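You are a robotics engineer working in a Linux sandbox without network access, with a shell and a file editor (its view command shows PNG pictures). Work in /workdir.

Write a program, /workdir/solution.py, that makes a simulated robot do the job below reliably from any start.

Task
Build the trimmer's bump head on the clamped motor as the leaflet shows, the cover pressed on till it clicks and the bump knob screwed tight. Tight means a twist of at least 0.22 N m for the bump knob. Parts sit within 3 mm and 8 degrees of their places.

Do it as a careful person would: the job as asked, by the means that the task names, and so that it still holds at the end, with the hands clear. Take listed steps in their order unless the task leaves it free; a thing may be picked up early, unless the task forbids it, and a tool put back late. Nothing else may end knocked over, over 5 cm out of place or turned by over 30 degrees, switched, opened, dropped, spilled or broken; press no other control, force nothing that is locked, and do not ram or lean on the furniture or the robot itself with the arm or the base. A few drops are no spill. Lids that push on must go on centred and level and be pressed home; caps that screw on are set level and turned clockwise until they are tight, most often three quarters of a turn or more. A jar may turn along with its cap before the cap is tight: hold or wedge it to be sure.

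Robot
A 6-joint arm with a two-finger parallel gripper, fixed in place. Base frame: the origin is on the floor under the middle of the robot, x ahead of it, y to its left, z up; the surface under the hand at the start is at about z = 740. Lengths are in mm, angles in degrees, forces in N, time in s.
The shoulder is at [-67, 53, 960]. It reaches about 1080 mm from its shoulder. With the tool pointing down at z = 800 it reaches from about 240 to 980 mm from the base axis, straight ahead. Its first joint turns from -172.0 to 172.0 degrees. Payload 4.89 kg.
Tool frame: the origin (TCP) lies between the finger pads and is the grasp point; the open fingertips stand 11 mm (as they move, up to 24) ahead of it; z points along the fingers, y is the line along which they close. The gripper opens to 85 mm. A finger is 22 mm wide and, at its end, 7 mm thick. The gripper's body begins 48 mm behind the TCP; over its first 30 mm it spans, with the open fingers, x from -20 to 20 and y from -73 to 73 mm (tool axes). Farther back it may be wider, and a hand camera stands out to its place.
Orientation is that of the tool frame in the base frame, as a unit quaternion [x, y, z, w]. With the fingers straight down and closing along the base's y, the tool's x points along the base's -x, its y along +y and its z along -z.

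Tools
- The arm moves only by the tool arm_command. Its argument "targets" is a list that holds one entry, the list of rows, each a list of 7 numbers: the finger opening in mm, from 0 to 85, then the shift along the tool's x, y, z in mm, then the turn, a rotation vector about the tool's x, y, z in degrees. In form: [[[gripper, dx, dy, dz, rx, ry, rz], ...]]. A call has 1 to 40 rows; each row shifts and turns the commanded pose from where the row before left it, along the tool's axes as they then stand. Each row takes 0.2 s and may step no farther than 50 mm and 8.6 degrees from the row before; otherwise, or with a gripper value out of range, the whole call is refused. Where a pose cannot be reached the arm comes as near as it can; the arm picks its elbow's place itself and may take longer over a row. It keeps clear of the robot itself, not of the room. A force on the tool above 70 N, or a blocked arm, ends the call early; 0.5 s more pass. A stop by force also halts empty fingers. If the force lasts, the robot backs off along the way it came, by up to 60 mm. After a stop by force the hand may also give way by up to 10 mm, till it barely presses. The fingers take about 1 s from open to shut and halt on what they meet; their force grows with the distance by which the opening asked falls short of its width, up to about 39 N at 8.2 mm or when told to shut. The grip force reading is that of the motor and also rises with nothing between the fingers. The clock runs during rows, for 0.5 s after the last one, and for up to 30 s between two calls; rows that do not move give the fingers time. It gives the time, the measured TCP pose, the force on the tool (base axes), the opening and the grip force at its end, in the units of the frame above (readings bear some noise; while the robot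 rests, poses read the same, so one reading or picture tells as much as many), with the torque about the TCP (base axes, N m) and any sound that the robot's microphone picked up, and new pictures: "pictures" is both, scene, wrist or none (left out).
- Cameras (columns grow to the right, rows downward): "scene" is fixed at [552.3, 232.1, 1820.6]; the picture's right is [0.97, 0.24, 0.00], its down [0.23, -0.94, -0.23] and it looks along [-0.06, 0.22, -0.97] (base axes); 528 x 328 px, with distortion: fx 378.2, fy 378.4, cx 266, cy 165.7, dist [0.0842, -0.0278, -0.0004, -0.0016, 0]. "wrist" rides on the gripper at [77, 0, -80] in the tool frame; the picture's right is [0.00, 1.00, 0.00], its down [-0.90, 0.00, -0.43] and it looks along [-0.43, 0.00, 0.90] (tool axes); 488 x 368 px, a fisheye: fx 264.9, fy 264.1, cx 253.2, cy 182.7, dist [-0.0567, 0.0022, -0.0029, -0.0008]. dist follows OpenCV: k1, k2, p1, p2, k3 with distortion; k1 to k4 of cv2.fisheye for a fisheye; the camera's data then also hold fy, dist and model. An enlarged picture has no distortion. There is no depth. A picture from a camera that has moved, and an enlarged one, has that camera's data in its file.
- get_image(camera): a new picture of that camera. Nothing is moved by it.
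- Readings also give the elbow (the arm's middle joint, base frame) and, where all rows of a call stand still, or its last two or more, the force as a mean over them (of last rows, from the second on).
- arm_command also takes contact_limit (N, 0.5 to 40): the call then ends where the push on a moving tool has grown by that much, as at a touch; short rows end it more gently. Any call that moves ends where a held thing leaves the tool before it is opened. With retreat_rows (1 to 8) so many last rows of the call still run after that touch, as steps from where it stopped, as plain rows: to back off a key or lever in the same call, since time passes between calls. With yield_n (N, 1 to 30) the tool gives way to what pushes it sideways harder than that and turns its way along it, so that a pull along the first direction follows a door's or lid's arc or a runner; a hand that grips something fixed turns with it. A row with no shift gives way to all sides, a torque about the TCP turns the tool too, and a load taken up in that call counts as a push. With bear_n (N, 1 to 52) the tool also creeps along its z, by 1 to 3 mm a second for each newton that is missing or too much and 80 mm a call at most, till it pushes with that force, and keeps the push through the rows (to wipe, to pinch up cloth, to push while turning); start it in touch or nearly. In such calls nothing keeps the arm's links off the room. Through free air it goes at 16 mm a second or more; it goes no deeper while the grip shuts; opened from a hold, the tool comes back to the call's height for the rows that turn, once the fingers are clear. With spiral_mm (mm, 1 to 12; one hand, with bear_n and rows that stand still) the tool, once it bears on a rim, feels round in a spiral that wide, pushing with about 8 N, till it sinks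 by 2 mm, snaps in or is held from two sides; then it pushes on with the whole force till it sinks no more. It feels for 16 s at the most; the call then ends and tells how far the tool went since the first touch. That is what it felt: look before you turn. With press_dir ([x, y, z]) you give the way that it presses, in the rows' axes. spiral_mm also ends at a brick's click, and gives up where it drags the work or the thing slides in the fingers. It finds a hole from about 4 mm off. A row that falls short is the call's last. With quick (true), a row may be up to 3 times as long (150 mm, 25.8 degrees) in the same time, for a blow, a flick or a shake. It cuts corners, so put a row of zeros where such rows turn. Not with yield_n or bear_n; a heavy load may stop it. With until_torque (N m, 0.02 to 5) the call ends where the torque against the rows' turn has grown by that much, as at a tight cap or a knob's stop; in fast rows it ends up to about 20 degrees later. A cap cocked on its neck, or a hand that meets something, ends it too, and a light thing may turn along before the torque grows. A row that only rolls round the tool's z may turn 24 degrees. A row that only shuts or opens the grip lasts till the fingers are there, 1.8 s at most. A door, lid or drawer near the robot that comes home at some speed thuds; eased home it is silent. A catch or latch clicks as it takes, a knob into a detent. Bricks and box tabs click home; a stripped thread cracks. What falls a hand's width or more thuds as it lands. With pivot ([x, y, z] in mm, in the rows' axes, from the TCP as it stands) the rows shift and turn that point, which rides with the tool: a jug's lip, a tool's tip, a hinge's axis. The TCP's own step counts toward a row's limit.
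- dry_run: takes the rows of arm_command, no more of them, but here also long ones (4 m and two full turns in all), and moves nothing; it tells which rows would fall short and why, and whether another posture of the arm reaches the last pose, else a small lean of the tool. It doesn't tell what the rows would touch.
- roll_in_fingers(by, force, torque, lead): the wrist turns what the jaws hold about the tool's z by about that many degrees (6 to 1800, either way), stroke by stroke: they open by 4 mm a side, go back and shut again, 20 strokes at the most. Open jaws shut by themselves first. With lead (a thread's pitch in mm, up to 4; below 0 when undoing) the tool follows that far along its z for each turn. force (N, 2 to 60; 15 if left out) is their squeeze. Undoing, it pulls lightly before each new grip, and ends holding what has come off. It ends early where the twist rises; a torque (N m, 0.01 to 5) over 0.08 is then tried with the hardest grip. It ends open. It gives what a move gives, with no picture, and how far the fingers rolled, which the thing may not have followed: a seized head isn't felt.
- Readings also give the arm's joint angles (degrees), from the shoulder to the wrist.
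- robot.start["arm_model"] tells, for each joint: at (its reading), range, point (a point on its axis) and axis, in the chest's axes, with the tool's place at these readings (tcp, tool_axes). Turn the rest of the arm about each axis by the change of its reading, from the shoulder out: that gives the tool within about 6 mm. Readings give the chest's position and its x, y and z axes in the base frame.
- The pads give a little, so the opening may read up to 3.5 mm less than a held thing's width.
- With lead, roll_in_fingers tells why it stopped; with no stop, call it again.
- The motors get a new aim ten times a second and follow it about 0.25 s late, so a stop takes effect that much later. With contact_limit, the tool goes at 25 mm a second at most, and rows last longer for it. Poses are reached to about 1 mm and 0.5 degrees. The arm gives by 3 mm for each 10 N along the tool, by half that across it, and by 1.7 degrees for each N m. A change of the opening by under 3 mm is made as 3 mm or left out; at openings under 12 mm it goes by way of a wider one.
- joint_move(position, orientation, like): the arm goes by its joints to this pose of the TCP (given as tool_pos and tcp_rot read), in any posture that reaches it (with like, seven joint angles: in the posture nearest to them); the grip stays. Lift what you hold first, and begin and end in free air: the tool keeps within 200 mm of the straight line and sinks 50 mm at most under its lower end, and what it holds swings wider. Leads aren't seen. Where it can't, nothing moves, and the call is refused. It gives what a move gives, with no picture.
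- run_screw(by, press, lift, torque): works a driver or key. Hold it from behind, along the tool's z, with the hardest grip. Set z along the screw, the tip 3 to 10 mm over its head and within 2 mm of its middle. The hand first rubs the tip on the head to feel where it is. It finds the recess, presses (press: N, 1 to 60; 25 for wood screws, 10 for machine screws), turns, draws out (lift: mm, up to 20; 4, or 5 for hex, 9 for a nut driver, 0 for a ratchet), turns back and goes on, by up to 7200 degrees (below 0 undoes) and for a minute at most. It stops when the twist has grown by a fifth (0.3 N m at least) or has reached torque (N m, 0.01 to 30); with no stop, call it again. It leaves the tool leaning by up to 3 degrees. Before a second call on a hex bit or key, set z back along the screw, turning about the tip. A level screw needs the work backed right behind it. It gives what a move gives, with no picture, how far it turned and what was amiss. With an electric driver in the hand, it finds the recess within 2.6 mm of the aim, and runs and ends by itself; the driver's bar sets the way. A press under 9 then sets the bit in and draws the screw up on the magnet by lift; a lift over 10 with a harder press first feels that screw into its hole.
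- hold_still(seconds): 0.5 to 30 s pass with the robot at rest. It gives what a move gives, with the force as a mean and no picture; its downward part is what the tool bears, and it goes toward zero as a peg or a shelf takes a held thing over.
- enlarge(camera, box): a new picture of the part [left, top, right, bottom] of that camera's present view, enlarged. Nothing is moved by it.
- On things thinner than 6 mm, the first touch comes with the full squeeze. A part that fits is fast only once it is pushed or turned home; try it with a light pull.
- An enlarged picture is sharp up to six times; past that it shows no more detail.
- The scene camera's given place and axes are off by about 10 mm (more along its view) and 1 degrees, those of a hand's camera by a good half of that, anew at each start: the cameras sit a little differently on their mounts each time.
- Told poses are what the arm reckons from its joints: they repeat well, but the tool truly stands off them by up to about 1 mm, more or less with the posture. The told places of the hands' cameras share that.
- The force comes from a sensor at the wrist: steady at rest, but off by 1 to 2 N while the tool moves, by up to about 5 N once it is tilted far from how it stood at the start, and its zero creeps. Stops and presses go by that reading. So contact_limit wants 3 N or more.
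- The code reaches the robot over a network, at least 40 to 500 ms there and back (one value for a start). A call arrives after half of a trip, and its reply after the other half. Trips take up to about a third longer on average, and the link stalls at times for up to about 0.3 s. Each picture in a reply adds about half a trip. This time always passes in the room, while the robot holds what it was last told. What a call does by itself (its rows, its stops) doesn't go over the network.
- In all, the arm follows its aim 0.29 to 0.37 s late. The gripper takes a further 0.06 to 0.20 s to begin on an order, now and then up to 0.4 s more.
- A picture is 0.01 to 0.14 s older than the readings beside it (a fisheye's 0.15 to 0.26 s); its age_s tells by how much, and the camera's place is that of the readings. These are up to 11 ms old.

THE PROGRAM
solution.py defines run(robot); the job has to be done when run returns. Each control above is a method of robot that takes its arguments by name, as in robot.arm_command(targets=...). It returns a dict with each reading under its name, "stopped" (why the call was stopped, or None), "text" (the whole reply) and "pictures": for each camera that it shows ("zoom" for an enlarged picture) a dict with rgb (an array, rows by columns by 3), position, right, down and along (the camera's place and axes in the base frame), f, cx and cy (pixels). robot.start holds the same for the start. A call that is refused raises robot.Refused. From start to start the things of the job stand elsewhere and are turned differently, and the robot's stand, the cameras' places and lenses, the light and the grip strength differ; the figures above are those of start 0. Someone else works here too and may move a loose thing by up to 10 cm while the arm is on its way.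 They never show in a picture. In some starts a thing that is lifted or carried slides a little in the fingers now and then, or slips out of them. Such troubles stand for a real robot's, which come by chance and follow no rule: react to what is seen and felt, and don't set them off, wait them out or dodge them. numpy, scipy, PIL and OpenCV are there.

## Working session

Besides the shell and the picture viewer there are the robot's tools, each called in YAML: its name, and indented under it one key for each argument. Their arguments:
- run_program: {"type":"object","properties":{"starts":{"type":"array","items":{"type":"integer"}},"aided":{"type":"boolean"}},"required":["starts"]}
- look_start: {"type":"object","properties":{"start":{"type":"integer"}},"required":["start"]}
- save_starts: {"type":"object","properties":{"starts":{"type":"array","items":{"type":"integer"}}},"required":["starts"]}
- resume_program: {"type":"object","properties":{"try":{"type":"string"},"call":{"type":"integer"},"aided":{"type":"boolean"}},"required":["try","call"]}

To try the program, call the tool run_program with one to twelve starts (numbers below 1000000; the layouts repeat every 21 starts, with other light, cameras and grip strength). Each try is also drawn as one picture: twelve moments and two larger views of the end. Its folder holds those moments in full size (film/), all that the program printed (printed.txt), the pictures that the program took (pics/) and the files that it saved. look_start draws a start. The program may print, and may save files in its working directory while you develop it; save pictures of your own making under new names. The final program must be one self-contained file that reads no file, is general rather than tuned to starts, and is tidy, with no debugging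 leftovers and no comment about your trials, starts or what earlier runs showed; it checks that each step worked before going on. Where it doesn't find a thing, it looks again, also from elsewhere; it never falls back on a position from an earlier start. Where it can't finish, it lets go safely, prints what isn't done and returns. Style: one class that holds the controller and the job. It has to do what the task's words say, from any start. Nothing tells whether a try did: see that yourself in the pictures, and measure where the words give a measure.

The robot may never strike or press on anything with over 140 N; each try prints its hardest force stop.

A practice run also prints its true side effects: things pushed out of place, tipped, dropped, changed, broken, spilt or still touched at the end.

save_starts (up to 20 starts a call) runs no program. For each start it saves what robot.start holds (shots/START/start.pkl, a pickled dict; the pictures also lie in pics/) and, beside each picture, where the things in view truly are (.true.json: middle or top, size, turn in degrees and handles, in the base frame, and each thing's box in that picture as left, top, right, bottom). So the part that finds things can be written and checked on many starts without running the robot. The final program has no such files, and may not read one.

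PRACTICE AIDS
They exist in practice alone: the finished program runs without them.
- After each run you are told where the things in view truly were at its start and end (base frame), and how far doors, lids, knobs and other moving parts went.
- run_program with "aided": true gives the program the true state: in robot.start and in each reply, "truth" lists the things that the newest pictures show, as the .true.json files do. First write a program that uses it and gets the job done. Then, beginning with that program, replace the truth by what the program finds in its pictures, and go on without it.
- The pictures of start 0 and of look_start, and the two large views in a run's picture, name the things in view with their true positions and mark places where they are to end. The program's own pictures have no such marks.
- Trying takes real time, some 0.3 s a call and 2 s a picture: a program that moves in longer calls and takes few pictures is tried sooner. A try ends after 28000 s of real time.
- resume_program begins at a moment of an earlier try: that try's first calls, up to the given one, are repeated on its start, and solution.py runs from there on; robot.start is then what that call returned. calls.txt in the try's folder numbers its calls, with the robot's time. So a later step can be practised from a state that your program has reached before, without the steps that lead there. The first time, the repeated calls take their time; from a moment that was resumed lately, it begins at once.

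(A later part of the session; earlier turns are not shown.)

```bash
cd /workdir && sed -n 380,760p dev/job.py
```

```text
        pixel = (lens['cx'], lens['cy']) + out * q[:2] / (np.hypot(*q[:2]) + 1e-9)
        half = np.clip(lens['f'] * np.arctan(radius / np.linalg.norm(q)), 40, 180)
        pixel = np.clip(pixel, half, np.array(lens['rgb'].shape[1::-1]) - half)
        box = [int(round(v)) for v in (*(pixel - half), *(pixel + half))]
        return self.make_view(self.robot.enlarge(camera='wrist', box=box)['pictures']['zoom'], 'wrist')

    def overview(self, zoom=4):
        """The scene camera's whole view, pieced together from enlarged tiles."""
        scene = self.robot.start['pictures']['scene']
        height, width = scene['rgb'].shape[:2]
        whole = dict(scene, f=zoom * scene['f'], cx=zoom * scene['cx'], cy=zoom * scene['cy'],
                     rgb=np.zeros((zoom * height, zoom * width, 3), np.uint8))
        wide, high = 1.06 * width / zoom, 1.06 * height / zoom
        for left in np.linspace(0, width - wide, zoom):
            for top in np.linspace(0, height - high, zoom):
                box = [int(round(v)) for v in (left, top, left + wide, top + high)]
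                tile = self.robot.enlarge(camera='scene', box=box)['pictures']['zoom']
                scale = whole['f'] / tile['f']
                warp = np.array([[scale, 0, whole['cx'] - scale * tile['cx']], [0, scale, whole['cy'] - scale * tile['cy']]])
                cv2.warpAffine(np.asarray(tile['rgb'], np.uint8), warp, (zoom * width, zoom * height), whole['rgb'],
                               borderMode=cv2.BORDER_TRANSPARENT)
        return self.make_view(whole, 'scene')

    def look_pose(self, point, twist, distance, lean=0.0):
        T = self.upright((0, 0, 0), self.bearing(point) + twist) @ self.frame(turn=(0, lean, 0))
        T[:3, 3] = np.asarray(point) - self.apply(T @ self.lens, (0, 0, distance))
        return T

    def face(self, point, distance, twist=0.0):
        """Points the hand's camera at the point, from the first pose near the wanted one that the arm can safely take."""
        hand = self.hand_points(85)
        for turn in (0, 40, -40, 90, -90):
            for lean in (0, -15, -30, 15):
                goal = self.look_pose(point, twist + turn, distance, lean)
                if self.reachable(goal, hand) and self.clearance(goal, hand) > 12:
                    self.travel(goal)
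                    self.jaws(85)
                    return True
        return False

    def plan_view(self, view, centre, half, pixel, z):
        """The picture redrawn as a map of the level plane at z, and the offsets of its rows and columns."""
        steps = np.arange(-round(half / pixel), round(half / pixel) + 1) * pixel
        x, y = np.meshgrid(centre[0] + steps, centre[1] + steps)
        grid = self.project(view, np.stack([x, y, 0 * x + z], axis=2))
        middle = len(steps) // 2
        shrink = np.linalg.norm(grid[middle, middle + 1] - grid[middle, middle])
        image = cv2.GaussianBlur(view['image'], (0, 0), np.clip(0.45 * shrink, 0.3, 8))
        return self.sample(image, grid), steps

    def table_map(self, view, centre, half):
        """A grid of points on the table, how their colours differ from the wood's, and by how many deviations."""
        plan, steps = self.plan_view(view, centre, half, 2.5, TABLE)
        x, y = np.meshgrid(steps, steps)
        points = np.stack([centre[0] + x, centre[1] + y, 0 * x + TABLE], axis=2)
        seen = self.in_picture(view, points) & (np.hypot(x, y) < half)
        terms = np.stack([(x / half) ** i * (y / half) ** j for i in range(4) for j in range(4 - i)], axis=2)
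        colour = np.log(plan + 8)
        cast = np.ptp(colour - np.median(colour[seen], axis=0), axis=2)
        wood = seen & (cast <= np.median(cast[seen]))
        for _ in range(7):
            odd = colour - terms @ np.linalg.lstsq(terms[wood][::5], colour[wood][::5], rcond=None)[0]
            strange = np.sqrt((odd @ self.inv(np.cov(odd[wood].T) + 1.5e-4 * np.eye(3)) * odd).sum(axis=2))
            wood = seen & (strange < 3)
        return points, odd, strange * seen

    # ---------------------------------------------------------------- finding and measuring

    @staticmethod
    def edge_field(image, grain):
        """The edges' direction at each pixel as cosine and sine of twice their normal's angle; zero where there is none."""
        gx, gy = (cv2.Sobel(np.sqrt(image + 4), -1, *d) / 8 for d in ((1, 0), (0, 1)))
        c, s, energy = (cv2.GaussianBlur(v.sum(axis=2), (0, 0), 0.8) for v in (gx * gx - gy * gy, 2 * gx * gy, gx * gx + gy * gy))
        return c / (energy + grain), s / (energy + grain)

    def search(self, view, kind, centre, half, count=1, yaws=None):
        """The upright poses near the centre at which the picture's edges run most like the thing's outline."""
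        edges = self.shapes[kind]['outline']
        radius = np.hypot(edges[:, 0], edges[:, 1]).max()
        pixel = np.clip(radius / 20, 0.5, 2.5)
        size = int(radius / pixel) + 2
        levels = []
        for z in np.unique(edges[:, 2]):
            plan, steps = self.plan_view(view, centre, half + size * pixel, pixel, centre[2] + z)
            levels.append((edges[edges[:, 2] == z], *self.edge_field(plan, 0.12)))
        if yaws is None:
            yaws = np.arange(0, self.shapes[kind]['period'] or 1, 6.0 if radius > 30 else 10.0)
        best, turn = np.full(plan.shape[:2], -1, np.float32), np.zeros(plan.shape[:2], np.float32)
        for yaw in yaws:
            score, R = 0, self.frame(turn=(0, 0, yaw))
            for level, c, s in levels:
                cells = np.round(self.apply(R, level[:, :3]) / pixel).astype(int) + size
                tx, ty, _ = self.apply(R, level[:, 3:]).T
                for field, weights in ((c, ty * ty - tx * tx), (s, -2 * tx * ty)):
                    kernel = np.zeros((2 * size + 1,) * 2, np.float32)
                    np.add.at(kernel, (cells[:, 1], cells[:, 0]), weights / len(edges))
                    score = score + cv2.filter2D(field, -1, kernel)
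            turn[score > best] = yaw
            best = np.maximum(best, score)
        inner = slice(size, -size)
        best, turn, steps = best[inner, inner].copy(), turn[inner, inner], steps[inner]
        found = []
        for _ in range(count):
            row, column = np.unravel_index(best.argmax(), best.shape)
            pose = self.frame((centre[0] + steps[column], centre[1] + steps[row], centre[2]), (0, 0, turn[row, column]))
            found.append((float(best[row, column]), pose))
            cv2.circle(best, (int(column), int(row)), int(0.4 * size), -1, -1)
        return found

    @staticmethod
    def hidden(shape, points, eye):
        rays = eye - points
        rays /= np.linalg.norm(rays, axis=1, keepdims=True)
        along = np.r_[np.arange(0.6, 10, 0.8), np.arange(10, 120, 1.6)]
        x, y, z = np.moveaxis(points[:, None] + rays[:, None] * along[:, None], 2, 0)
        r, skin = np.hypot(x, y), 0.12
        hit = np.zeros(r.shape, bool)
        for r0, r1, z0, z1 in shape['tubes']:
            hit |= (r > r0 + skin) & (r < r1 - skin) & (z > z0 + skin) & (z < z1 - skin)
        for x0, x1, y0, y1, z0, z1 in shape['boxes']:
            hit |= (x > x0 + skin) & (x < x1 - skin) & (y > y0 + skin) & (y < y1 - skin) & (z > z0 + skin) & (z < z1 - skin)
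        return hit.any(axis=1)

    def seen_edges(self, view, kind, pose, others=()):
        shape, eye = self.shapes[kind], self.camera(view)[:3, 3]
        x, y, _ = self.apply(self.inv(pose), eye)
        edges = [shape['edges']]
        for radius, low, high, count in shape['limbs']:
            for side in (-1, 1):
                angle = np.arctan2(y, x) + side * np.arccos(min(1.0, radius / (np.hypot(x, y) + 1e-9)))
                foot = radius * np.cos(angle), radius * np.sin(angle)
                edges.append(self.line((*foot, low), (*foot, high), count))
        edges = np.vstack(edges)
        edges = edges[self.in_picture(view, self.apply(pose, edges[:, :3]))]
        blockers = [(shape, pose)] + [(self.shapes[name], T) for name, T in others]
        if view['camera'] == 'wrist':
            blockers.append((self.fingers(view['gap']), view['tool']))
        for body, T in blockers:
            into = self.inv(T)
            edges = edges[~self.hidden(body, self.apply(into @ pose, edges[:, :3]), self.apply(into, eye))]
        return edges

    def trace(self, view, edges, pose):
        """The edge points' pixels, and the tangents and normals there."""
        pixels = self.project(view, self.apply(pose, edges[:, :3]))
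        tangent = self.project(view, self.apply(pose, edges[:, :3] + 0.1 * edges[:, 3:])) - pixels
        tangent /= np.linalg.norm(tangent, axis=1, keepdims=True) + 1e-9
        return pixels, tangent, tangent[:, ::-1] * (-1, 1)

    @staticmethod
    def sample(image, pixels):
        return cv2.remap(image, pixels.astype(np.float32), None, cv2.INTER_LINEAR, borderMode=cv2.BORDER_REPLICATE)

    def match_edges(self, view, edges, pose, span):
        """For each edge point, the clearest step in the picture within span pixels across the edge."""
        pixels, tangent, normal = self.trace(view, edges, pose)
        across = np.arange(-span - 2, span + 2.01, 0.5)
        profile = np.mean([self.sample(view['image'], (pixels + along * tangent)[:, None] + across[:, None] * normal[:, None])
                           for along in (-3, -1.5, 0, 1.5, 3)], axis=0)
        slope = np.linalg.norm(profile[:, 4:] - profile[:, :-4], axis=2) / 2
        left, middle, right, across = slope[:, :-2], slope[:, 1:-1], slope[:, 2:], across[3:-3]
        merit = np.sqrt(middle) * (middle >= left) * (middle > right) * np.exp(-(across / span) ** 2)
        best = np.arange(len(merit)), merit.argmax(axis=1)
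        a, b, c = left[best], middle[best], right[best]
        offset = across[best[1]] + 0.25 * np.clip((a - c) / np.minimum(a - 2 * b + c, -1e-6), -2, 2)
        return pixels + offset[:, None] * normal, normal, np.clip((b - 1) / 6, 0, 1) * (merit[best] > 0)

    def fit(self, views, kind, pose, spread, spans=(8, 5, 3, 2), others=(), axes=None, mount_spread=(0,) * 6):
        """Moves the pose till the thing's edges lie on the pictures' edges, and tells the share of them that do.

        spread is the doubt in the pose's shift and turn along the axes, mount_spread that in the camera's mount.
        """
        sigma = np.array([*spread, *mount_spread], float)
        free, camera = sigma > 0, views[0]['camera']
        mount, values = self.mounts[camera], np.zeros(free.sum())
        axes = pose if axes is None else axes

        def unpack(values):
            v = np.zeros(12)
            v[free] = values
            self.mounts[camera] = mount @ self.frame(v[6:9], v[9:])
            return axes @ self.frame(v[:3], v[3:6]) @ self.inv(axes) @ pose

        def misses(values):
            T = unpack(values)
            return np.concatenate([((self.project(view, self.apply(T, edges[:, :3])) - found) * normal).sum(axis=1)
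                                   for view, edges, found, normal, _ in matches])

        for span in spans:
            T = unpack(values)
            seen = [(view, self.seen_edges(view, kind, T, others)) for view in views]
            matches = [(view, edges, *self.match_edges(view, edges, T, span)) for view, edges in seen if len(edges) > 12]
            if not matches:
                return unpack(0 * values), 0.0
            weight, prior = np.concatenate([match[4] for match in matches]), 1 / sigma[free] ** 2
            for _ in range(4):
                miss = misses(values)
                slopes = np.array([misses(values + 0.01 * e) - miss for e in np.eye(len(values))]).T / 0.01
                w = weight / (max(0.5, span / 5) ** 2 + miss ** 2) / 4
                values = values - np.linalg.solve(slopes.T * w @ slopes + np.diag(prior), slopes.T @ (w * miss) + prior * values)
        quality = float(np.mean((weight > 0.1) * (np.abs(misses(values)) < 1.3)))
        return unpack(values), quality

    def agreement(self, view, kind, pose, others=()):
        """Near 1 where the picture changes across the thing's edges and not along them, 0 or less elsewhere."""
        edges = self.seen_edges(view, kind, pose, others)
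        if len(edges) <= 12:
            return 0.0
        pixels, tangent, normal = self.trace(view, edges, pose)

        def change(way, strip):
            grid = pixels[:, None] + np.linspace(-3, 3, 5)[:, None] * strip[:, None]
            step = self.sample(view['image'], grid + 1.5 * way[:, None]) - self.sample(view['image'], grid - 1.5 * way[:, None])
            return (step.mean(axis=1) ** 2).sum(axis=1)

        across, along = change(normal, tangent), 4 * change(tangent, normal / 2)
        return float(np.mean((across - along) / (across + along + 36)))

    def locate(self, view, kind, guesses, doubt, spread, axes=np.eye(4), tries=6):
        """The merit (0 to 2) and pose of the best match, with each guess slid by up to doubt along the axes."""
        others = self.head()
        scale = view['f'] / np.linalg.norm(self.camera(view)[:3, 3] - guesses[0][:3, 3])
        step = max(1.5 / scale, max(doubt) / 24)
        shrink = 1 / (step * scale)
        field = np.dstack(self.edge_field(cv2.resize(view['image'], None, fx=shrink, fy=shrink, interpolation=cv2.INTER_AREA), 0.04))
        grid = np.meshgrid(*[np.arange(-round(half / step), round(half / step) + 1) * step for half in doubt])
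        shifts, peaks = np.reshape(grid, (3, -1)).T @ axes[:3, :3].T, []
        for pose in guesses:
            edges, middle = self.seen_edges(view, kind, pose, others), self.middle(kind, pose)
            if len(edges) > 30:
                pixels, _, normal = self.trace(view, edges, pose)
                moves = shrink * (self.project(view, middle + shifts) - self.project(view, middle))
                wanted = np.c_[normal[:, 0] ** 2 - normal[:, 1] ** 2, 2 * normal[:, 0] * normal[:, 1]]
                score = np.tensordot(self.sample(field, shrink * (pixels + 0.5) - 0.5 + moves[:, None]), wanted) / len(edges)
                for _ in range(3):
                    best = score.argmax()
                    peaks.append((score[best], self.frame(shifts[best]) @ pose))
                    score[np.linalg.norm(moves - moves[best], axis=1) < 3.5] = -1
        spans = [span for span in (18, 12, 8, 5, 3) if span < (2 * step + 0.4) * scale] + [2]
        best = 0.0, None
        for _, pose in sorted(peaks, key=lambda peak: -peak[0])[:tries]:
            about = self.frame(self.middle(kind, pose) - axes[:3, 3]) @ axes
            pose, quality = self.fit([view], kind, pose, spread, spans, others, about)
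            best = max(best, (quality + self.agreement(view, kind, pose, others), pose), key=lambda match: match[0])
        return best

    # ---------------------------------------------------------------- surveying the table

    def park(self, side):
        """Swings the arm out of the scene camera's view of the work."""
        eye = self.camera_frame(self.robot.start['pictures']['scene'])
        middle = eye[:3, 3] + eye[:3, 2] * (TABLE - eye[2, 3]) / eye[2, 2]
        away = 1 if self.wrap(self.bearing(middle) - self.bearing(eye[:3, 3])) > 0 else -1
        angle = self.bearing(middle) + 50 * away * side
        place = self.shoulder + self.apply(self.frame(turn=(0, 0, angle)), (ELBOW_ROOM, 0, 0))
        self.lift(max(1.0, TRAVEL - self.tool[2, 3]))
        self.move(self.upright((*place[:2], TABLE + 300), angle))
        return middle

    def find_motor(self):
        for side in (1, -1):
            middle = self.park(side)
            view = self.overview()
            score, pose = self.search(view, 'motor', middle, 450)[0]
            pose, quality = self.fit([view], 'motor', pose, (3, 3, 0, 0, 0, 4))
            if score > 0.5:
                self.motor = pose
                return view
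        raise RuntimeError('the motor was not found')

    def find_leaflet(self, view):
        yaws = self.yaw_of(self.motor) + np.arange(-45, 46, 1.5)
        score, pose = self.search(view, 'leaflet', self.apply(self.motor, (0, 250, 0)), 250, yaws=yaws)[0]
        self.leaflet = pose if score > 0.65 else None

    def calibrate(self):
        """Measures the motor's pose and the hand camera's true mount from views all round the motor."""
        self.jaws(85)
        hand, views = self.hand_points(85), []
        for twist, distance, lean in ((0, 260, -10), (30, 230, 0), (70, 230, 0), (115, 225, 0), (90, 260, -25),
                                      (0, 230, -25), (-60, 230, 0), (-115, 225, 0), (-90, 260, 20), (0, 190, 10)):
            goal = self.look_pose(self.apply(self.motor, (0, 0, 45)), twist, distance, lean)
            if not self.reachable(goal, hand) or self.clearance(goal, hand) < 12:
                continue
            self.travel(goal)
            view = self.close_up(self.apply(self.motor, (0, 0, 15)), 90 if views else 130)
            if not views:
                yaws = self.yaw_of(self.motor) + np.arange(-6, 7, 2)
                self.motor = self.search(view, 'motor', self.motor[:3, 3], 60, yaws=yaws)[0][1]
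            views.append(view)
            self.refine_motor(views, (16, 10, 6, 3))
            if len(views) > 1:
                views.append(self.close_up(self.apply(self.motor, (0, 0, 90)), 30))
        quality = self.refine_motor(views, (5, 3, 2, 2)) if len(views) > 6 else 0
        if quality < 0.6:
            raise RuntimeError('the motor could not be measured')
        self.table = self.motor[2, 3]

    def refine_motor(self, views, spans):
        self.motor[2, 3] = TABLE
        self.motor, quality = self.fit(views, 'motor', self.motor, (8, 8, 0.2, 0, 0, 2), spans,
                                       mount_spread=(5, 5, 5, 0.6, 0.6, 0.6))
        return quality

    def prepare(self):
        view = self.find_motor()
        self.find_leaflet(view)
        seen = self.motor.copy()
        self.calibrate()
        self.mounts['scene'] = self.inv(view['told']) @ self.motor @ self.inv(seen) @ view['told']
        self.fit([view], 'motor', self.motor, (0,) * 6, (5, 3, 2), mount_spread=(10, 10, 20, 0.5, 0.5, 1))
        self.find_leaflet(view)
        self.take_stock(view, self.motor[:3, 3], 500)
        self.find_clutter(view)

    def missing(self, kind):
        return sum(name == kind for name, _ in STEPS) > sum(part['kind'] == kind for part in self.loose + self.built)

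    def take_stock(self, view, centre, half):
        """Looks on the table round the centre for the parts whose places are not known."""
        centre = (*centre[:2], self.table)
        points, odd, strange = self.table_map(view, centre, half + 100)
        for kind, size in PARTS.items():
            def likely(pose):
                away = np.hypot(*np.moveaxis(points[..., :2] - pose[:2, 3], 2, 0)) - size['radius']
                body, ring = (away < 0) & (strange > 5), (away > 10) & (away < 22)
                if self.room(pose[None, :3, 3])[0] < 0.5 * size['radius'] or body.sum() <= 0.5 * (away < 0).sum():
                    return False
                if np.hypot(*(pose[:3, 3] - self.shoulder)[:2]) < ELBOW_ROOM - 70:
                    return False
                around = strange[ring][self.room(points[ring]) > 6]
                return np.sum((around > 0) & (around < 7)) > 0.6 * len(around) and np.median(odd[body], axis=0) @ size['tint'] >= 0

            for score, pose in self.search(view, kind, centre, half, 60) if self.missing(kind) else ():
                if score > 0.2 and self.missing(kind) and likely(pose):
                    pose, quality = self.fit([view], kind, pose, (2, 2, 0, 0, 0, 4), (3, 2, 2))
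                    self.note(kind, score + quality, pose)

    def note(self, kind, merit, pose):
        if merit > UNEXPECTED:
            self.loose.append(dict(kind=kind, pose=pose))

    def patches(self, view, centre, half, contrast, margin):
        """The points of each patch that differs from the wood and is not seen through a known thing."""
        points, _, strange = self.table_map(view, centre, half)
        mask = cv2.morphologyEx(np.uint8(strange > contrast), cv2.MORPH_OPEN, np.ones((3, 3))) > 0
        for z in (0, 10, 20, 35, 50, 70, 90, 110):
            rays = self.camera(view)[:3, 3] - points[mask]
            mask[mask] = self.room(points[mask] + z * rays / rays[:, 2:]) > margin
        count, labels = cv2.connectedComponents(np.uint8(mask))
        return [points[labels == label] for label in range(1, count)]

    def find_clutter(self, view):
        """Maps the large things on the table that are no part of the job."""
        patches = [patch for patch in self.patches(view, self.motor[:3, 3], 650, 9, 15) if len(patch) > 1000]
        self.clutter = cKDTree(np.vstack(patches)[:, :2]) if patches else None

    def examine(self, kind, place, doubt):
        """Looks from where the hand is for a part that rests near the place in any way."""
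        turns = [(0, 0, 0)] + FALLEN.get(kind, dict(turns=[]))['turns']
        rests = [self.resting(kind, place, self.frame(turn=turn)) for turn in turns]
        view = self.close_up(self.middle(kind, rests[0]), 1.3 * PARTS[kind]['radius'] + doubt + 6)
        matches = [self.locate(view, kind, self.turned(kind, pose, range(0, 360, 10)), (doubt, doubt, 0), (2, 2, 1, 3, 3, 4))
                   for pose in rests]
        self.note(kind, *max(matches, key=lambda match: match[0]))

    def scan(self, kind, place, twist=0.0):
        """Looks over the table round the place with the hand's camera."""
        place, size = (*place[:2], self.table), PARTS[kind]
        if not self.face(place, 310, twist):
            return
        view = self.close_up(place, 200)
        self.take_stock(view, place, 170)
        patches = [patch for patch in self.patches(view, place, 260, 5, 4) if 0.1 < len(patch) / size['radius'] ** 2 < 4]
        for middle in sorted((patch.mean(axis=0) for patch in patches), key=lambda middle: np.linalg.norm(middle - place))[:6]:
            if not self.at_hand(kind):
                ray = self.camera(view)[:3, 3] - middle
                self.examine(kind, (*(middle + ray * size['height'] / 2 / ray[2])[:2], self.table), 10 + size['radius'] / 2)

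    def look_on_head(self, kind, seat):
        """Looks for a part that has stuck on or above its seat."""
```

```bash
cd /workdir && sed -n 760,1200p dev/job.py; cat dev/dbg3.py; cat dev/summ.py
```

```text
        """Looks for a part that has stuck on or above its seat."""
        if self.face(self.apply(self.motor, (0, 0, 85)), 200):
            view = self.close_up((*seat[:2, 3], TABLE + 95), PARTS[kind]['radius'] + 30)
            poses = [self.raised(seat, rise) for rise in np.arange(0, self.table + SHAFT_TIP - seat[2, 3], 4)]
            guesses = [guess for pose in poses for guess in self.turned(kind, pose, range(0, 180, 6))]
            self.note(kind, *self.locate(view, kind, guesses, (4, 4, 0), (2, 2, 3, 4, 4, 4), tries=12))

    def survey(self, side):
        self.park(side)
        self.take_stock(self.overview(), self.motor[:3, 3], 520)

    def at_hand(self, kind):
        return next((part for part in self.loose if part['kind'] == kind), None)

    def looks(self, kind, seat):
        """Takes one look after another for a lost part: along its last way, on the head, then all over the table."""
        trail = self.trail or [self.motor[:3, 3]]
        way = trail[-1] - trail[0]
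        for share in (0.3, 0.9) if np.hypot(*way[:2]) > 120 else (0.5,):
            yield self.scan(kind, trail[0] + share * way)
        if np.hypot(*(trail[-1] - seat[:3, 3])[:2]) < 60:
            yield self.look_on_head(kind, seat)
        for twist in (110, -110):
            yield self.scan(kind, trail[0] + 0.6 * way, twist)
        for side in (1, -1):
            yield self.survey(side)
        places = self.apply(self.motor, [(x, y, 0) for x in range(-400, 401, 200) for y in (-230, -50, 130)])
        for place in sorted(places, key=lambda place: np.linalg.norm(place - trail[0])):
            yield self.scan(kind, place)

    def find(self, kind, seat):
        looks = self.looks(kind, seat)
        while not self.at_hand(kind):
            if next(looks, StopIteration) is StopIteration:
                raise RuntimeError(f'the {kind} was not found')
        return self.at_hand(kind)

    # ---------------------------------------------------------------- taking a part

    def grips(self, kind):
        """Ways to hold a part: the TCP's pose in its frame, the width held, and whether it can be fitted so."""
        part = PARTS[kind]
        if kind == 'housing':
            holds = [(self.frame(turn=(0, 0, at + side)) @ self.frame((0, 45.1, 0), (0, 0, flip)), part['width'], True)
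                     for at in range(-45, 46, 15) for side in (0, 180) for flip in (0, 180)]
        elif kind == 'eyelet':
            holds = [(self.frame(turn=(0, 0, at)), part['width'] if at % 180 else 17.0, at % 180 > 0) for at in range(0, 360, 90)]
        else:
            holds = [(self.frame(turn=(0, 0, at)), part['width'], True) for at in range(0, 360, 10)]
        for place, width, proper in holds:
            for lean in (0, 7, -7, 14, -14, 20, -20, 26, -26, 34, -34, 42, -42):
                sink = 11 * np.sin(np.radians(abs(lean))) if kind in ('collar', 'cover') else 5 * np.sin(np.radians(abs(lean)))
                tips = self.upright((0, 0, part['tips'] + sink), 0) @ self.frame(turn=(0, lean, 0))
                pose = place @ tips @ self.frame((0.15 * lean, 0, -self.reach(width)))
                fits = proper and not (kind == 'knob' and lean)
                yield dict(pose=pose, width=width, wide=part['wide'] + width - part['width'],
                           cost=0.4 * abs(lean) + 12 * (not fits), proper=fits)

    def righting_grips(self, kind, pose):
        """Ways to hold a fallen part across the way that it has to be turned to stand again."""
        fallen, up = FALLEN[kind], pose[2, :3]
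        level = np.degrees(np.arctan2(up[1], up[0]))
        for at in range(0, 360, 15) if up[2] < -0.98 else (level, level + 180):
            width = 17.0 if kind == 'eyelet' and abs(up[0]) > 0.7 else fallen['width']
            for lean in range(-170, 171, 10):
                for shift in (0, -5, 5):
                    hold = self.upright((0, 0, fallen['hold']), at) @ self.frame(turn=(0, lean, 0))
                    if (pose @ hold)[2, 2] < -np.cos(np.radians(52)):
                        yield dict(pose=hold @ self.frame((shift, 0, 5 - self.reach(width))), width=width,
                                   wide=min(85.0, width + 13), cost=0.2 * abs(lean - 15) + abs(shift), proper=False)

    def plan_grip(self, part):
        kind, pose = part['kind'], part['pose']
        best, hands = (np.inf, None), {}
        for grip in self.grips(kind) if pose[2, 2] > 0.7 else self.righting_grips(kind, pose):
            T = pose @ grip['pose']
            cost = grip['cost'] + 0.02 * abs(self.twist(T))
            if grip['wide'] not in hands:
                hands[grip['wide']] = self.hand_points(grip['wide'])
            if cost < best[0] and self.reachable(T, hands[grip['wide']]):
                room = self.clearance(T, hands[grip['wide']], part)
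                cost += 0.3 * max(0, 15 - room) + 4 * max(0, 4 - room)
                best = min(best, (cost, dict(grip, room=room)), key=lambda item: item[0])
        if best[1] is None:
            raise RuntimeError(f'the {kind} is out of reach')
        return best[1]

    def sight(self, part, doubt):
        """Measures a loose part anew with the hand's camera; false if it is not where it was thought to be."""
        kind, pose = part['kind'], part['pose']
        view = self.close_up(self.middle(kind, pose), PARTS[kind]['radius'] + doubt + 6)
        flat = pose[2, 2] > 0.7 and self.room(self.hull(kind, pose), part).min() > 3 and pose[2, 3] < self.table + 3
        if flat:
            pose = self.frame((*pose[:2, 3], self.table), (0, 0, self.yaw_of(pose)))
        guesses = self.turned(kind, pose, range(-84, 91, 6))
        merit, pose = self.locate(view, kind, guesses, (doubt, doubt, 0), (2, 2, 0, 0, 0, 4) if flat else (2, 2, 1.5, 3, 3, 4))
        if merit > EXPECTED:
            part['pose'] = pose
        return merit > EXPECTED

    def approach(self, part):
        """Brings the open fingers right over a part, looking on the way; returns the grip, or None if it is gone."""
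        near = False
        for _ in range(6):
            grip, before = self.plan_grip(part), part['pose']
            self.jaws(grip['wide'])
            goal, heights = before @ grip['pose'], self.hull(part['kind'], before)[:, 2]
            tips = max(heights.max() + 10, heights.min() + (0 if near else 70))
            goal = self.raised(goal, tips - self.apply(goal, self.hand_points(grip['wide']))[:, 2].min())
            self.travel(goal, **(dict(contact_limit=8) if near else {}))
            if not self.sight(part, 10 if near else 22):
                break
            if near and self.apart(before, part['pose']) < 3 and np.linalg.norm(self.turn_of(self.inv(before) @ part['pose'])) < 10:
                return grip
            near = self.apart(before, part['pose']) < 15
        return None

    def holding(self):
        return abs(self.state['finger_gap'] - self.held['width']) < 3.2 and 'left the tool' not in str(self.state['stopped'])

    def measure_held(self):
        """Measures how the upright part sits in the fingers, in which it may have slid; false if it is not seen there."""
        kind, pose = self.held['kind'], self.tool @ self.held['in_hand']
        view = self.close_up(self.middle(kind, pose), PARTS[kind]['radius'] + 12)
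        axes = self.frame(turn=(0, 0, np.degrees(np.arctan2(self.tool[1, 1], self.tool[0, 1])) - 90))
        merit, pose = self.locate(view, kind, self.turned(kind, pose, (0, -4, 4)), (0, 2, 8), (0.6, 1, 1.5, 0.7, 1, 1.5), axes)
        if merit > EXPECTED:
            self.held['in_hand'] = self.inv(self.tool) @ pose
        return merit > EXPECTED

    def pick(self, part):
        """Tries once to take hold of a loose part and lift it."""
        kind = part['kind']
        grip = self.approach(part)
        self.loose, self.trail = [other for other in self.loose if other is not part], [self.middle(kind, part['pose'])]
        if grip is None:
            return False
        goal, bottom = part['pose'] @ grip['pose'], self.hull(kind, part['pose'])[:, 2].min()
        self.settle(self.raised(goal, self.tool[2, 3] - goal[2, 3]))
        self.move(goal, 4.0, contact_limit=6)
        if self.tool[2, 3] > goal[2, 3] + 2.5 or abs(self.jaws(0) - grip['width']) > 3.2:
            self.jaws(grip['wide'])
            self.lift(60, 10.0)
            return False
        self.held = dict(grip, kind=kind, in_hand=self.inv(self.tool) @ part['pose'])
        if bottom < TABLE + 20:
            self.lift(25, 8.0)
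        elif self.lift(TABLE + SHAFT_TIP + 8 - bottom, 4.0, contact_limit=15):
            self.let_go()
            return False
        return True

    def let_go(self, rise=50):
        """Takes the load off, opens the fingers a little and draws them up."""
        push = self.state['contact_force'][2]
        if push > 3:
            self.lift(0.3 * (push - 2), 1.0)
        held, self.held = self.held, None
        self.trail = [(self.tool @ held['in_hand'])[:3, 3]]
        self.jaws(min(85, held['width'] + (5 if held['kind'] == 'eyelet' else 9)))
        self.lift(rise, 10.0)

    def free_place(self, radius):
        places = self.apply(self.motor, [(x, y, 0) for x in range(-300, 301, 20) for y in range(-160, 61, 20)])
        far = np.linalg.norm((places - self.shoulder)[:, :2], axis=1)
        way = np.linalg.norm(places - self.tool[:3, 3], axis=1)
        return places[np.argmax(np.minimum(self.room(places), radius + 70) - np.maximum(0, far - 800) - 0.02 * way)]

    def set_down(self):
        """Puts the held part on a free place: so near to upright that it rights itself, or else on its side."""
        kind, in_hand = self.held['kind'], self.held['in_hand']
        size, hand = PARTS[kind], self.hand_points(self.held['wide'])
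        place, slant = self.free_place(size['radius']), np.degrees(np.arctan2(in_hand[0, 2], -in_hand[2, 2]))
        steady = int(0.57 * np.degrees(np.arctan2(size['radius'], size['height'] / 2)))
        options = []
        for tilt in [*range(0, steady, 10), 90, abs(slant)]:
            for heading in range(0, 360, 15):
                lean = slant - np.sign(slant) * tilt
                T = self.upright((0, 0, 0), heading) @ self.frame(turn=(0, lean, 0))
                T = self.resting(kind, place, T @ in_hand) @ self.inv(in_hand)
                if abs(lean) < 72 and self.reachable(T, hand):
                    cost = tilt + 2 * max(0, abs(lean) - 45) + 0.05 * abs(self.twist(T)) + 8 * max(0, 15 - self.clearance(T, hand))
                    options.append((cost, tilt, T))
        if not options:
            raise RuntimeError(f'there is no place for the {kind}')
        _, tilt, goal = min(options, key=lambda option: option[0])
        self.travel(self.raised(goal, 25))
        self.lift(-34, 1.5, contact_limit=5)
        self.let_go()
        pose = goal @ in_hand
        if tilt < steady:
            pose = self.resting(kind, place, self.frame(turn=-self.tilt_of(pose[:3, 2])) @ pose)
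        self.loose.append(dict(kind=kind, pose=pose))

    # ---------------------------------------------------------------- fitting a part

    def height_over(self, seat):
        return (self.tool @ self.held['in_hand'])[2, 3] - seat[2, 3]

    def hover(self, seat):
        """Holds the part level over its seat; returns the seat, turned as the part is, or None if it is not seen."""
        kind, hand = self.held['kind'], self.hand_points(self.held['width'] + 9)

        def cost(place):
            T = place @ self.inv(self.held['in_hand'])
            return (1000 * (not self.reachable(self.raised(T, 70), hand)) + abs(self.twist(T))
                    + 10 * max(0, -self.clearance(self.raised(T, 45), hand)))

        seat = min((seat @ self.frame(turn=(0, 0, turn)) for turn in range(0, 360, self.shapes[kind]['period'] or 10)), key=cost)
        over = self.raised(seat, self.motor[2, 3] + (92 if kind == 'eyelet' else SHAFT_TIP + 6) - seat[2, 3])
        self.travel(self.raised(over @ self.inv(self.held['in_hand']), 8))
        if not self.measure_held():
            return None
        self.settle(over @ self.inv(self.held['in_hand']))
        return seat

    def lower(self, seat, slack):
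        """Lowers the held part by touch, feeling round where it catches; true once it is seen down on its seat."""
        ring = [(radius * np.cos(angle), radius * np.sin(angle), 0) for radius, count in ((0.7, 6), (1.4, 8))
                for angle in np.arange(count) * 2 * np.pi / count]
        centre, tries = seat, [(0, 0, 0)] * 2 + ring
        while tries:
            shift, before = tries.pop(0), self.height_over(seat)
            goal = self.frame(shift) @ centre @ self.inv(self.held['in_hand'])
            if len(tries) <= len(ring):
                self.lift(2.5, 2.5)
                self.settle(self.raised(goal, before + 2.5))
            self.move(self.raised(goal, -4), 1.2, contact_limit=4.5)
            if self.height_over(seat) < slack:
                self.measure_held()
                pose = self.tool @ self.held['in_hand']
                return self.height_over(seat) < slack and self.apart(pose, seat) < 2.5 and pose[2, 2] > np.cos(np.radians(6))
            if self.height_over(seat) < before - 4:
                centre, tries = self.frame(shift) @ centre, [(0, 0, 0)] + ring
        return False

    def press_cover(self):
        """Presses the cover down till it clicks."""
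        for _ in range(16):
            self.lift(-1.5, 0.5)
            if any(sound in str(self.state.get('heard')) for sound in ('snap', 'click')):
                return True
            if self.state['contact_force'][2] > 48:
                break
        return False

    def screw_knob(self, seat):
        """Starts the knob on its thread, then turns it stroke by stroke till it is down and tight."""
        pivot = [float(v) for v in self.held['in_hand'][:2, 3]] + [0.0]
        self.send([[0] * 6] * 3, bear_n=5)
        self.send([[0, 0, 0, 0, 0, 8]] * 16, bear_n=5, until_torque=KNOB_TORQUE, pivot=pivot)
        self.let_go(rise=0.1)
        grip = self.upright((*seat[:2, 3], seat[2, 3] + PARTS['knob']['tips'] + self.reach(46)), self.bearing(seat[:3, 3]))
        for _ in range(8):
            self.jaws(60)
            self.settle(self.raised(grip, np.clip(self.tool[2, 3] - 0.8 - grip[2, 3], 0, 8)))
            self.state = self.robot.roll_in_fingers(by=720, force=20, torque=KNOB_TORQUE, lead=KNOB_PITCH)
            self.opening = self.state['finger_gap']
            if self.state['stopped'] and self.knob_is_tight(grip):
                self.lift(50, 10.0)
                return True
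        self.lift(50, 10.0)
        return False

    def knob_is_tight(self, grip):
        """Turns the knob on in small steps with the hardest grip and reads the twist that it bears."""
        self.settle(grip)
        zero, twists = np.mean([self.twist_felt() for _ in range(2)]), []
        self.jaws(0)
        for _ in range(10):
            self.send([[0, 0, 0, 0, 0, 1]] * 2)
            twists = sorted(twists + [self.twist_felt() - zero for _ in range(5)])
            if twists[-4] > KNOB_TORQUE:
                break
        self.jaws(60)
        return twists[-4] > KNOB_TORQUE

    def inspect(self, kind, seat):
        """The part's measured pose if it is seen at its seat, else None."""
        for twist in (0, 70, -70):
            if self.face(self.middle(kind, seat), 200, twist):
                view = self.close_up(self.middle(kind, seat), PARTS[kind]['radius'] + 10)
                merit, pose = self.locate(view, kind, self.turned(kind, seat, (0, -4, 4)), (3.5, 3.5, 0), (1, 1, 1, 1, 1, 2))
                if merit > EXPECTED and np.linalg.norm((pose - seat)[:3, 3]) < 2.8:
                    return pose
        return None

    def put_on(self, kind, seat):
        """Fits the held part and lets it go; false if it would not go home."""
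        for _ in range(2):
            place = self.hover(seat)
            if place is None:
                break
            if self.lower(place, dict(cover=5, knob=10).get(kind, 3)):
                if kind == 'knob':
                    return self.screw_knob(seat)
                if kind != 'cover' or self.press_cover():
                    self.let_go()
                    return True
            self.lift(self.motor[2, 3] + SHAFT_TIP + 8 - seat[2, 3] - self.height_over(seat), 5.0)
        return False

    def install(self, kind, seat):
        misfits = 0
        for _ in range(16):
            try:
                if self.held:
                    self.set_down()
                if self.pick(self.find(kind, seat)) and self.held['proper']:
                    pose = self.inspect(kind, seat) if self.put_on(kind, seat) else None
                    if pose is not None:
                        self.built.append(dict(kind=kind, pose=pose))
                        self.trail = []
                        return
                    misfits += 1
            except InterruptedError as trouble:
                print(f'Trouble with the {kind}: {trouble}.')
                self.lift(20, 10.0)
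            if misfits > 3:
                break
        raise RuntimeError(f'the {kind} could not be fitted')

    def seat_of(self, kind, place):
        if kind in ('eyelet', 'cover'):
            housing = self.built[0]['pose']
            return self.frame((*housing[:2, 3], self.motor[2, 3]), (0, 0, self.yaw_of(housing))) @ self.frame(place)
        return self.motor @ self.frame(place)

    def build(self):
        try:
            self.prepare()
            for kind, place in STEPS:
                self.install(kind, self.seat_of(kind, place))
        except (RuntimeError, InterruptedError, self.robot.Refused) as trouble:
            print(f'Stopped: {trouble}. Not done:', ', '.join(kind for kind, _ in STEPS[len(self.built):]))
            with suppress(RuntimeError, InterruptedError, self.robot.Refused):
                if self.held:
                    self.set_down()
        self.held = None
        self.lift(max(20.0, TRAVEL + 30 - self.tool[2, 3]), 20.0)


def run(robot):
    BumpHeadBuilder(robot).build()

import pickle, os, time, traceback
NAMES = dict(housing='spool housing', eyelet='line eyelet', spring='coil spring', collar='thrust collar', spool='wound spool', cover='housing cover', knob='bump knob')
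LOG = []
LIMIT = 900
def say(*a):
    with open('log.txt', 'a') as f: print(*a, file=f)
class Spy:
    def __init__(s, robot, n=0): s.r = robot; s.n = n; s.start = robot.start; s.Refused = robot.Refused; s.last_truth = None
    def __getattr__(s, name):
        f = getattr(s.r, name)
        def g(**k):
            s.n += 1
            if s.n > LIMIT: raise TimeoutError('call limit')
            out = f(**k)
            if out.get('truth') is not None: s.last_truth = out['truth']
            if 'tool_pos' in out and 'touch' not in str(k.get('x')) and (out['stopped'] or out.get('heard') or name == 'roll_in_fingers' or 'short' in out['text']):
                extra = [l for l in out['text'].split('\n') if not l.startswith(('time', 'tool', 'tcp', 'contact', 'torque', 'finger', 'joint', 'elbow', 'chest', 'truth', 'mean'))]
                say('      #%d' % s.n, [e[:150].split(';')[0].replace('the force on the tool changed by as much as was asked', 'touch') for e in extra], out['tool_pos'], 'F', out['contact_force'], 'gap', out['finger_gap'])
            return out
        return g
def fmt(T):
    return '[%.1f %.1f %.1f | %.1f %.1f %.1f]' % (*T[:3, 3], *BumpHeadBuilder.turn_of(T))
class Dev(BumpHeadBuilder):
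    k = 0; tag = ''; depth = 0
    def log(self, *a):
        s = self.state
        say('%6.1f #%d' % (s['time_s'], self.robot.n), '  ' * self.depth, *a, '| z %.1f' % s['tool_pos'][2], 'gap', s['finger_gap'])
    def true(self, kind, near):
        T = [t for t in self.robot.last_truth or [] if t['name'] == NAMES.get(kind)]
        if not T: return ''
        t = min(T, key=lambda t: np.linalg.norm(np.array(t['centre']) - near))
        return 'true-est %s tilt %s yaw %s' % (np.round(np.array(t['centre']) - near, 1).tolist(), t['tilt'], t['yaw'])
    def make_view(self, picture, camera):
        v = super().make_view(picture, camera)
        self.k += 1; v['id'] = self.k
        d = dict(v, image=None, rgb=np.asarray(picture['rgb']), mounts=dict(self.mounts), tag=self.tag, motor=self.motor, leaflet=self.leaflet, clutter=None if self.clutter is None else self.clutter.data[::3], loose=self.loose, built=self.built, held=self.held, trail=self.trail, table=self.table, opening=self.opening, truth=self.robot.last_truth, call=self.robot.n, shoulder=self.shoulder, lens=self.lens)
        pickle.dump(d, open('view_%03d.pkl' % self.k, 'wb'))
        return v
    def draw(self, view, kind, pose, others=(), text='', more=''):
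        if view['image'].shape[1] > 600: return
        im = (255 * (view['image'][..., ::-1] / 255) ** 0.75).astype(np.uint8).copy()
        if pose is not None:
            e = self.seen_edges(view, kind, pose, others)
            for p in self.project(view, self.apply(pose, e[:, :3])):
                cv2.circle(im, tuple(int(v * 16) for v in p), 12, (0, 255, 0), -1, cv2.LINE_AA, 4)
        cv2.putText(im, text, (4, 480), 0, 0.5, (255, 255, 0))
        cv2.imwrite('fit_%03d_%s_%s%s.jpg' % (view['id'], kind, self.tag, more), im)
    def refine_motor(self, views, spans):
        q = super().refine_motor(views, spans)
        if spans[0] == 5: self.log('motor q %.2f' % q, len(views), 'mount', fmt(self.mounts['wrist']), 'at', fmt(self.motor))
        return q
    def locate(self, view, kind, guesses, doubt, spread, *a, **k):
        m, P = super().locate(view, kind, guesses, doubt, spread, *a, **k)
        self.draw(view, kind, P, self.head(), 'm %.2f' % m, 't%.0f' % np.degrees(np.arccos(np.clip(guesses[0][2, 2], -1, 1))) + ('x' if abs(guesses[0][2, 1]) > 0.7 else ''))
        if P is not None and (self.tag != 'examine' or m > 0.7):
            ax = a[0] if a else np.eye(4); mv = ax[:3, :3].T @ (self.middle(kind, P) - self.middle(kind, guesses[len(guesses) // 2 if self.tag == 'sight' else 0]))
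            self.log(self.tag, kind, 'v%d' % view['id'], 'm %.2f' % m, 'moved', np.round(mv, 1).tolist(), 'tilt %.0f' % np.degrees(np.arccos(np.clip(P[2, 2], -1, 1))), self.true(kind, self.middle(kind, P)))
        return m, P
    def note(self, kind, m, P):
        super().note(kind, m, P)
        if P is not None and (self.built or m < 1.2 or self.tag != 'take_stock'):
            self.log('note', self.tag, kind, 'v%d' % self.k, 'm %.2f' % m, np.round(self.middle(kind, P)).tolist(), self.true(kind, self.middle(kind, P)))
    def plan_grip(self, part):
        g = super().plan_grip(part)
        T = part['pose'] @ g['pose']; lean = np.degrees(np.arctan2(-T[2, 0], T[2, 2]) - np.pi)
        if self.tag == 'pick' and (T[2, 2] > -0.96 or g['room'] < 6 or not g['proper']):
            self.log('grip', part['kind'], 'twist %.0f lean %.0f room %.1f proper %s' % (self.twist(T), self.wrap(lean), g['room'], g['proper']))
        return g
    def lower(self, seat, *a):
        r = super().lower(seat, *a)
        self.log('lowered', self.held['kind'], r, fmt(self.inv(seat) @ self.tool @ self.held['in_hand']))
        return r
    def twist_felt(self):
        r = super().twist_felt(); LOG.append(r); return r
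    def knob_is_tight(self, g):
        del LOG[:]; r = super().knob_is_tight(g); self.log('tight', r, len(LOG), sorted(LOG)[-6:]); return r
    def find_leaflet(self, view):
        super().find_leaflet(view); self.log('leaflet', None if self.leaflet is None else fmt(self.inv(self.motor) @ self.leaflet))
def traced(name):
    def g(self, *a, **k):
        tag, self.tag = self.tag, name
        self.depth += 1
        try:
            r = getattr(super(Traced, self), name)(*a, **k)
        finally:
            self.depth -= 1; self.tag = tag
        if name not in ('sight', 'measure_held', 'hover', 'inspect', 'pick', 'take_stock', 'examine') or r is False or (r is None and name not in ('take_stock', 'examine')):
            self.log(name, *[x for x in a if isinstance(x, str)], '->', r if r is None or isinstance(r, (bool, np.bool_)) else 'ok')
        return r
    return g
class Traced(Dev): pass
for _n in ('take_stock', 'survey', 'scan', 'look_on_head', 'examine', 'sight', 'measure_held', 'pick', 'set_down', 'hover', 'press_cover', 'screw_knob', 'inspect', 'install'):
    if hasattr(Dev, _n): setattr(Traced, _n, traced(_n))
def run(robot):
    b = Traced(Spy(robot))
    try:
        b.build()
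        print('built', len(b.built), 'calls', b.robot.n)
    except Exception:
        print(traceback.format_exc())
import sys,re,glob
for p in sorted(glob.glob('runs/%s_start*'%sys.argv[1])):
    L=open(p+'/log.txt').read().split('\n')
    out=[]; n=0; lows=[]
    for l in L:
        if "touch']" in l: n+=1
        m=re.search(r'lowered (\w+) (\w+) \[(\S+) (\S+) (\S+)',l)
        if m: out.append('%s%s:%d'%(m[1][:3],'' if m[2]=='True' else '!FAIL',n)); n=0
        if 'set_down ->' in l: out.append('SD'); n=0
        if 'left the tool' in l: out.append('SLIP')
        m=re.search(r'(sight|measure_held|inspect) (\w+) v(\d+) m (\S+)',l)
        if m and float(m[4])<1.05: lows.append('%s/%s/v%s/%s'%(m[1][:4],m[2][:3],m[3],m[4]))
        m=re.search(r'tight (\w+ \d+ \[.*?\])',l)
        if m: out.append('T:'+m[1])
        if 'strokes' in l: out.append('r'+re.search(r'strokes: (\d+)',l)[1])
    print(p.split('start')[1],*out); print('      low',*lows)
```

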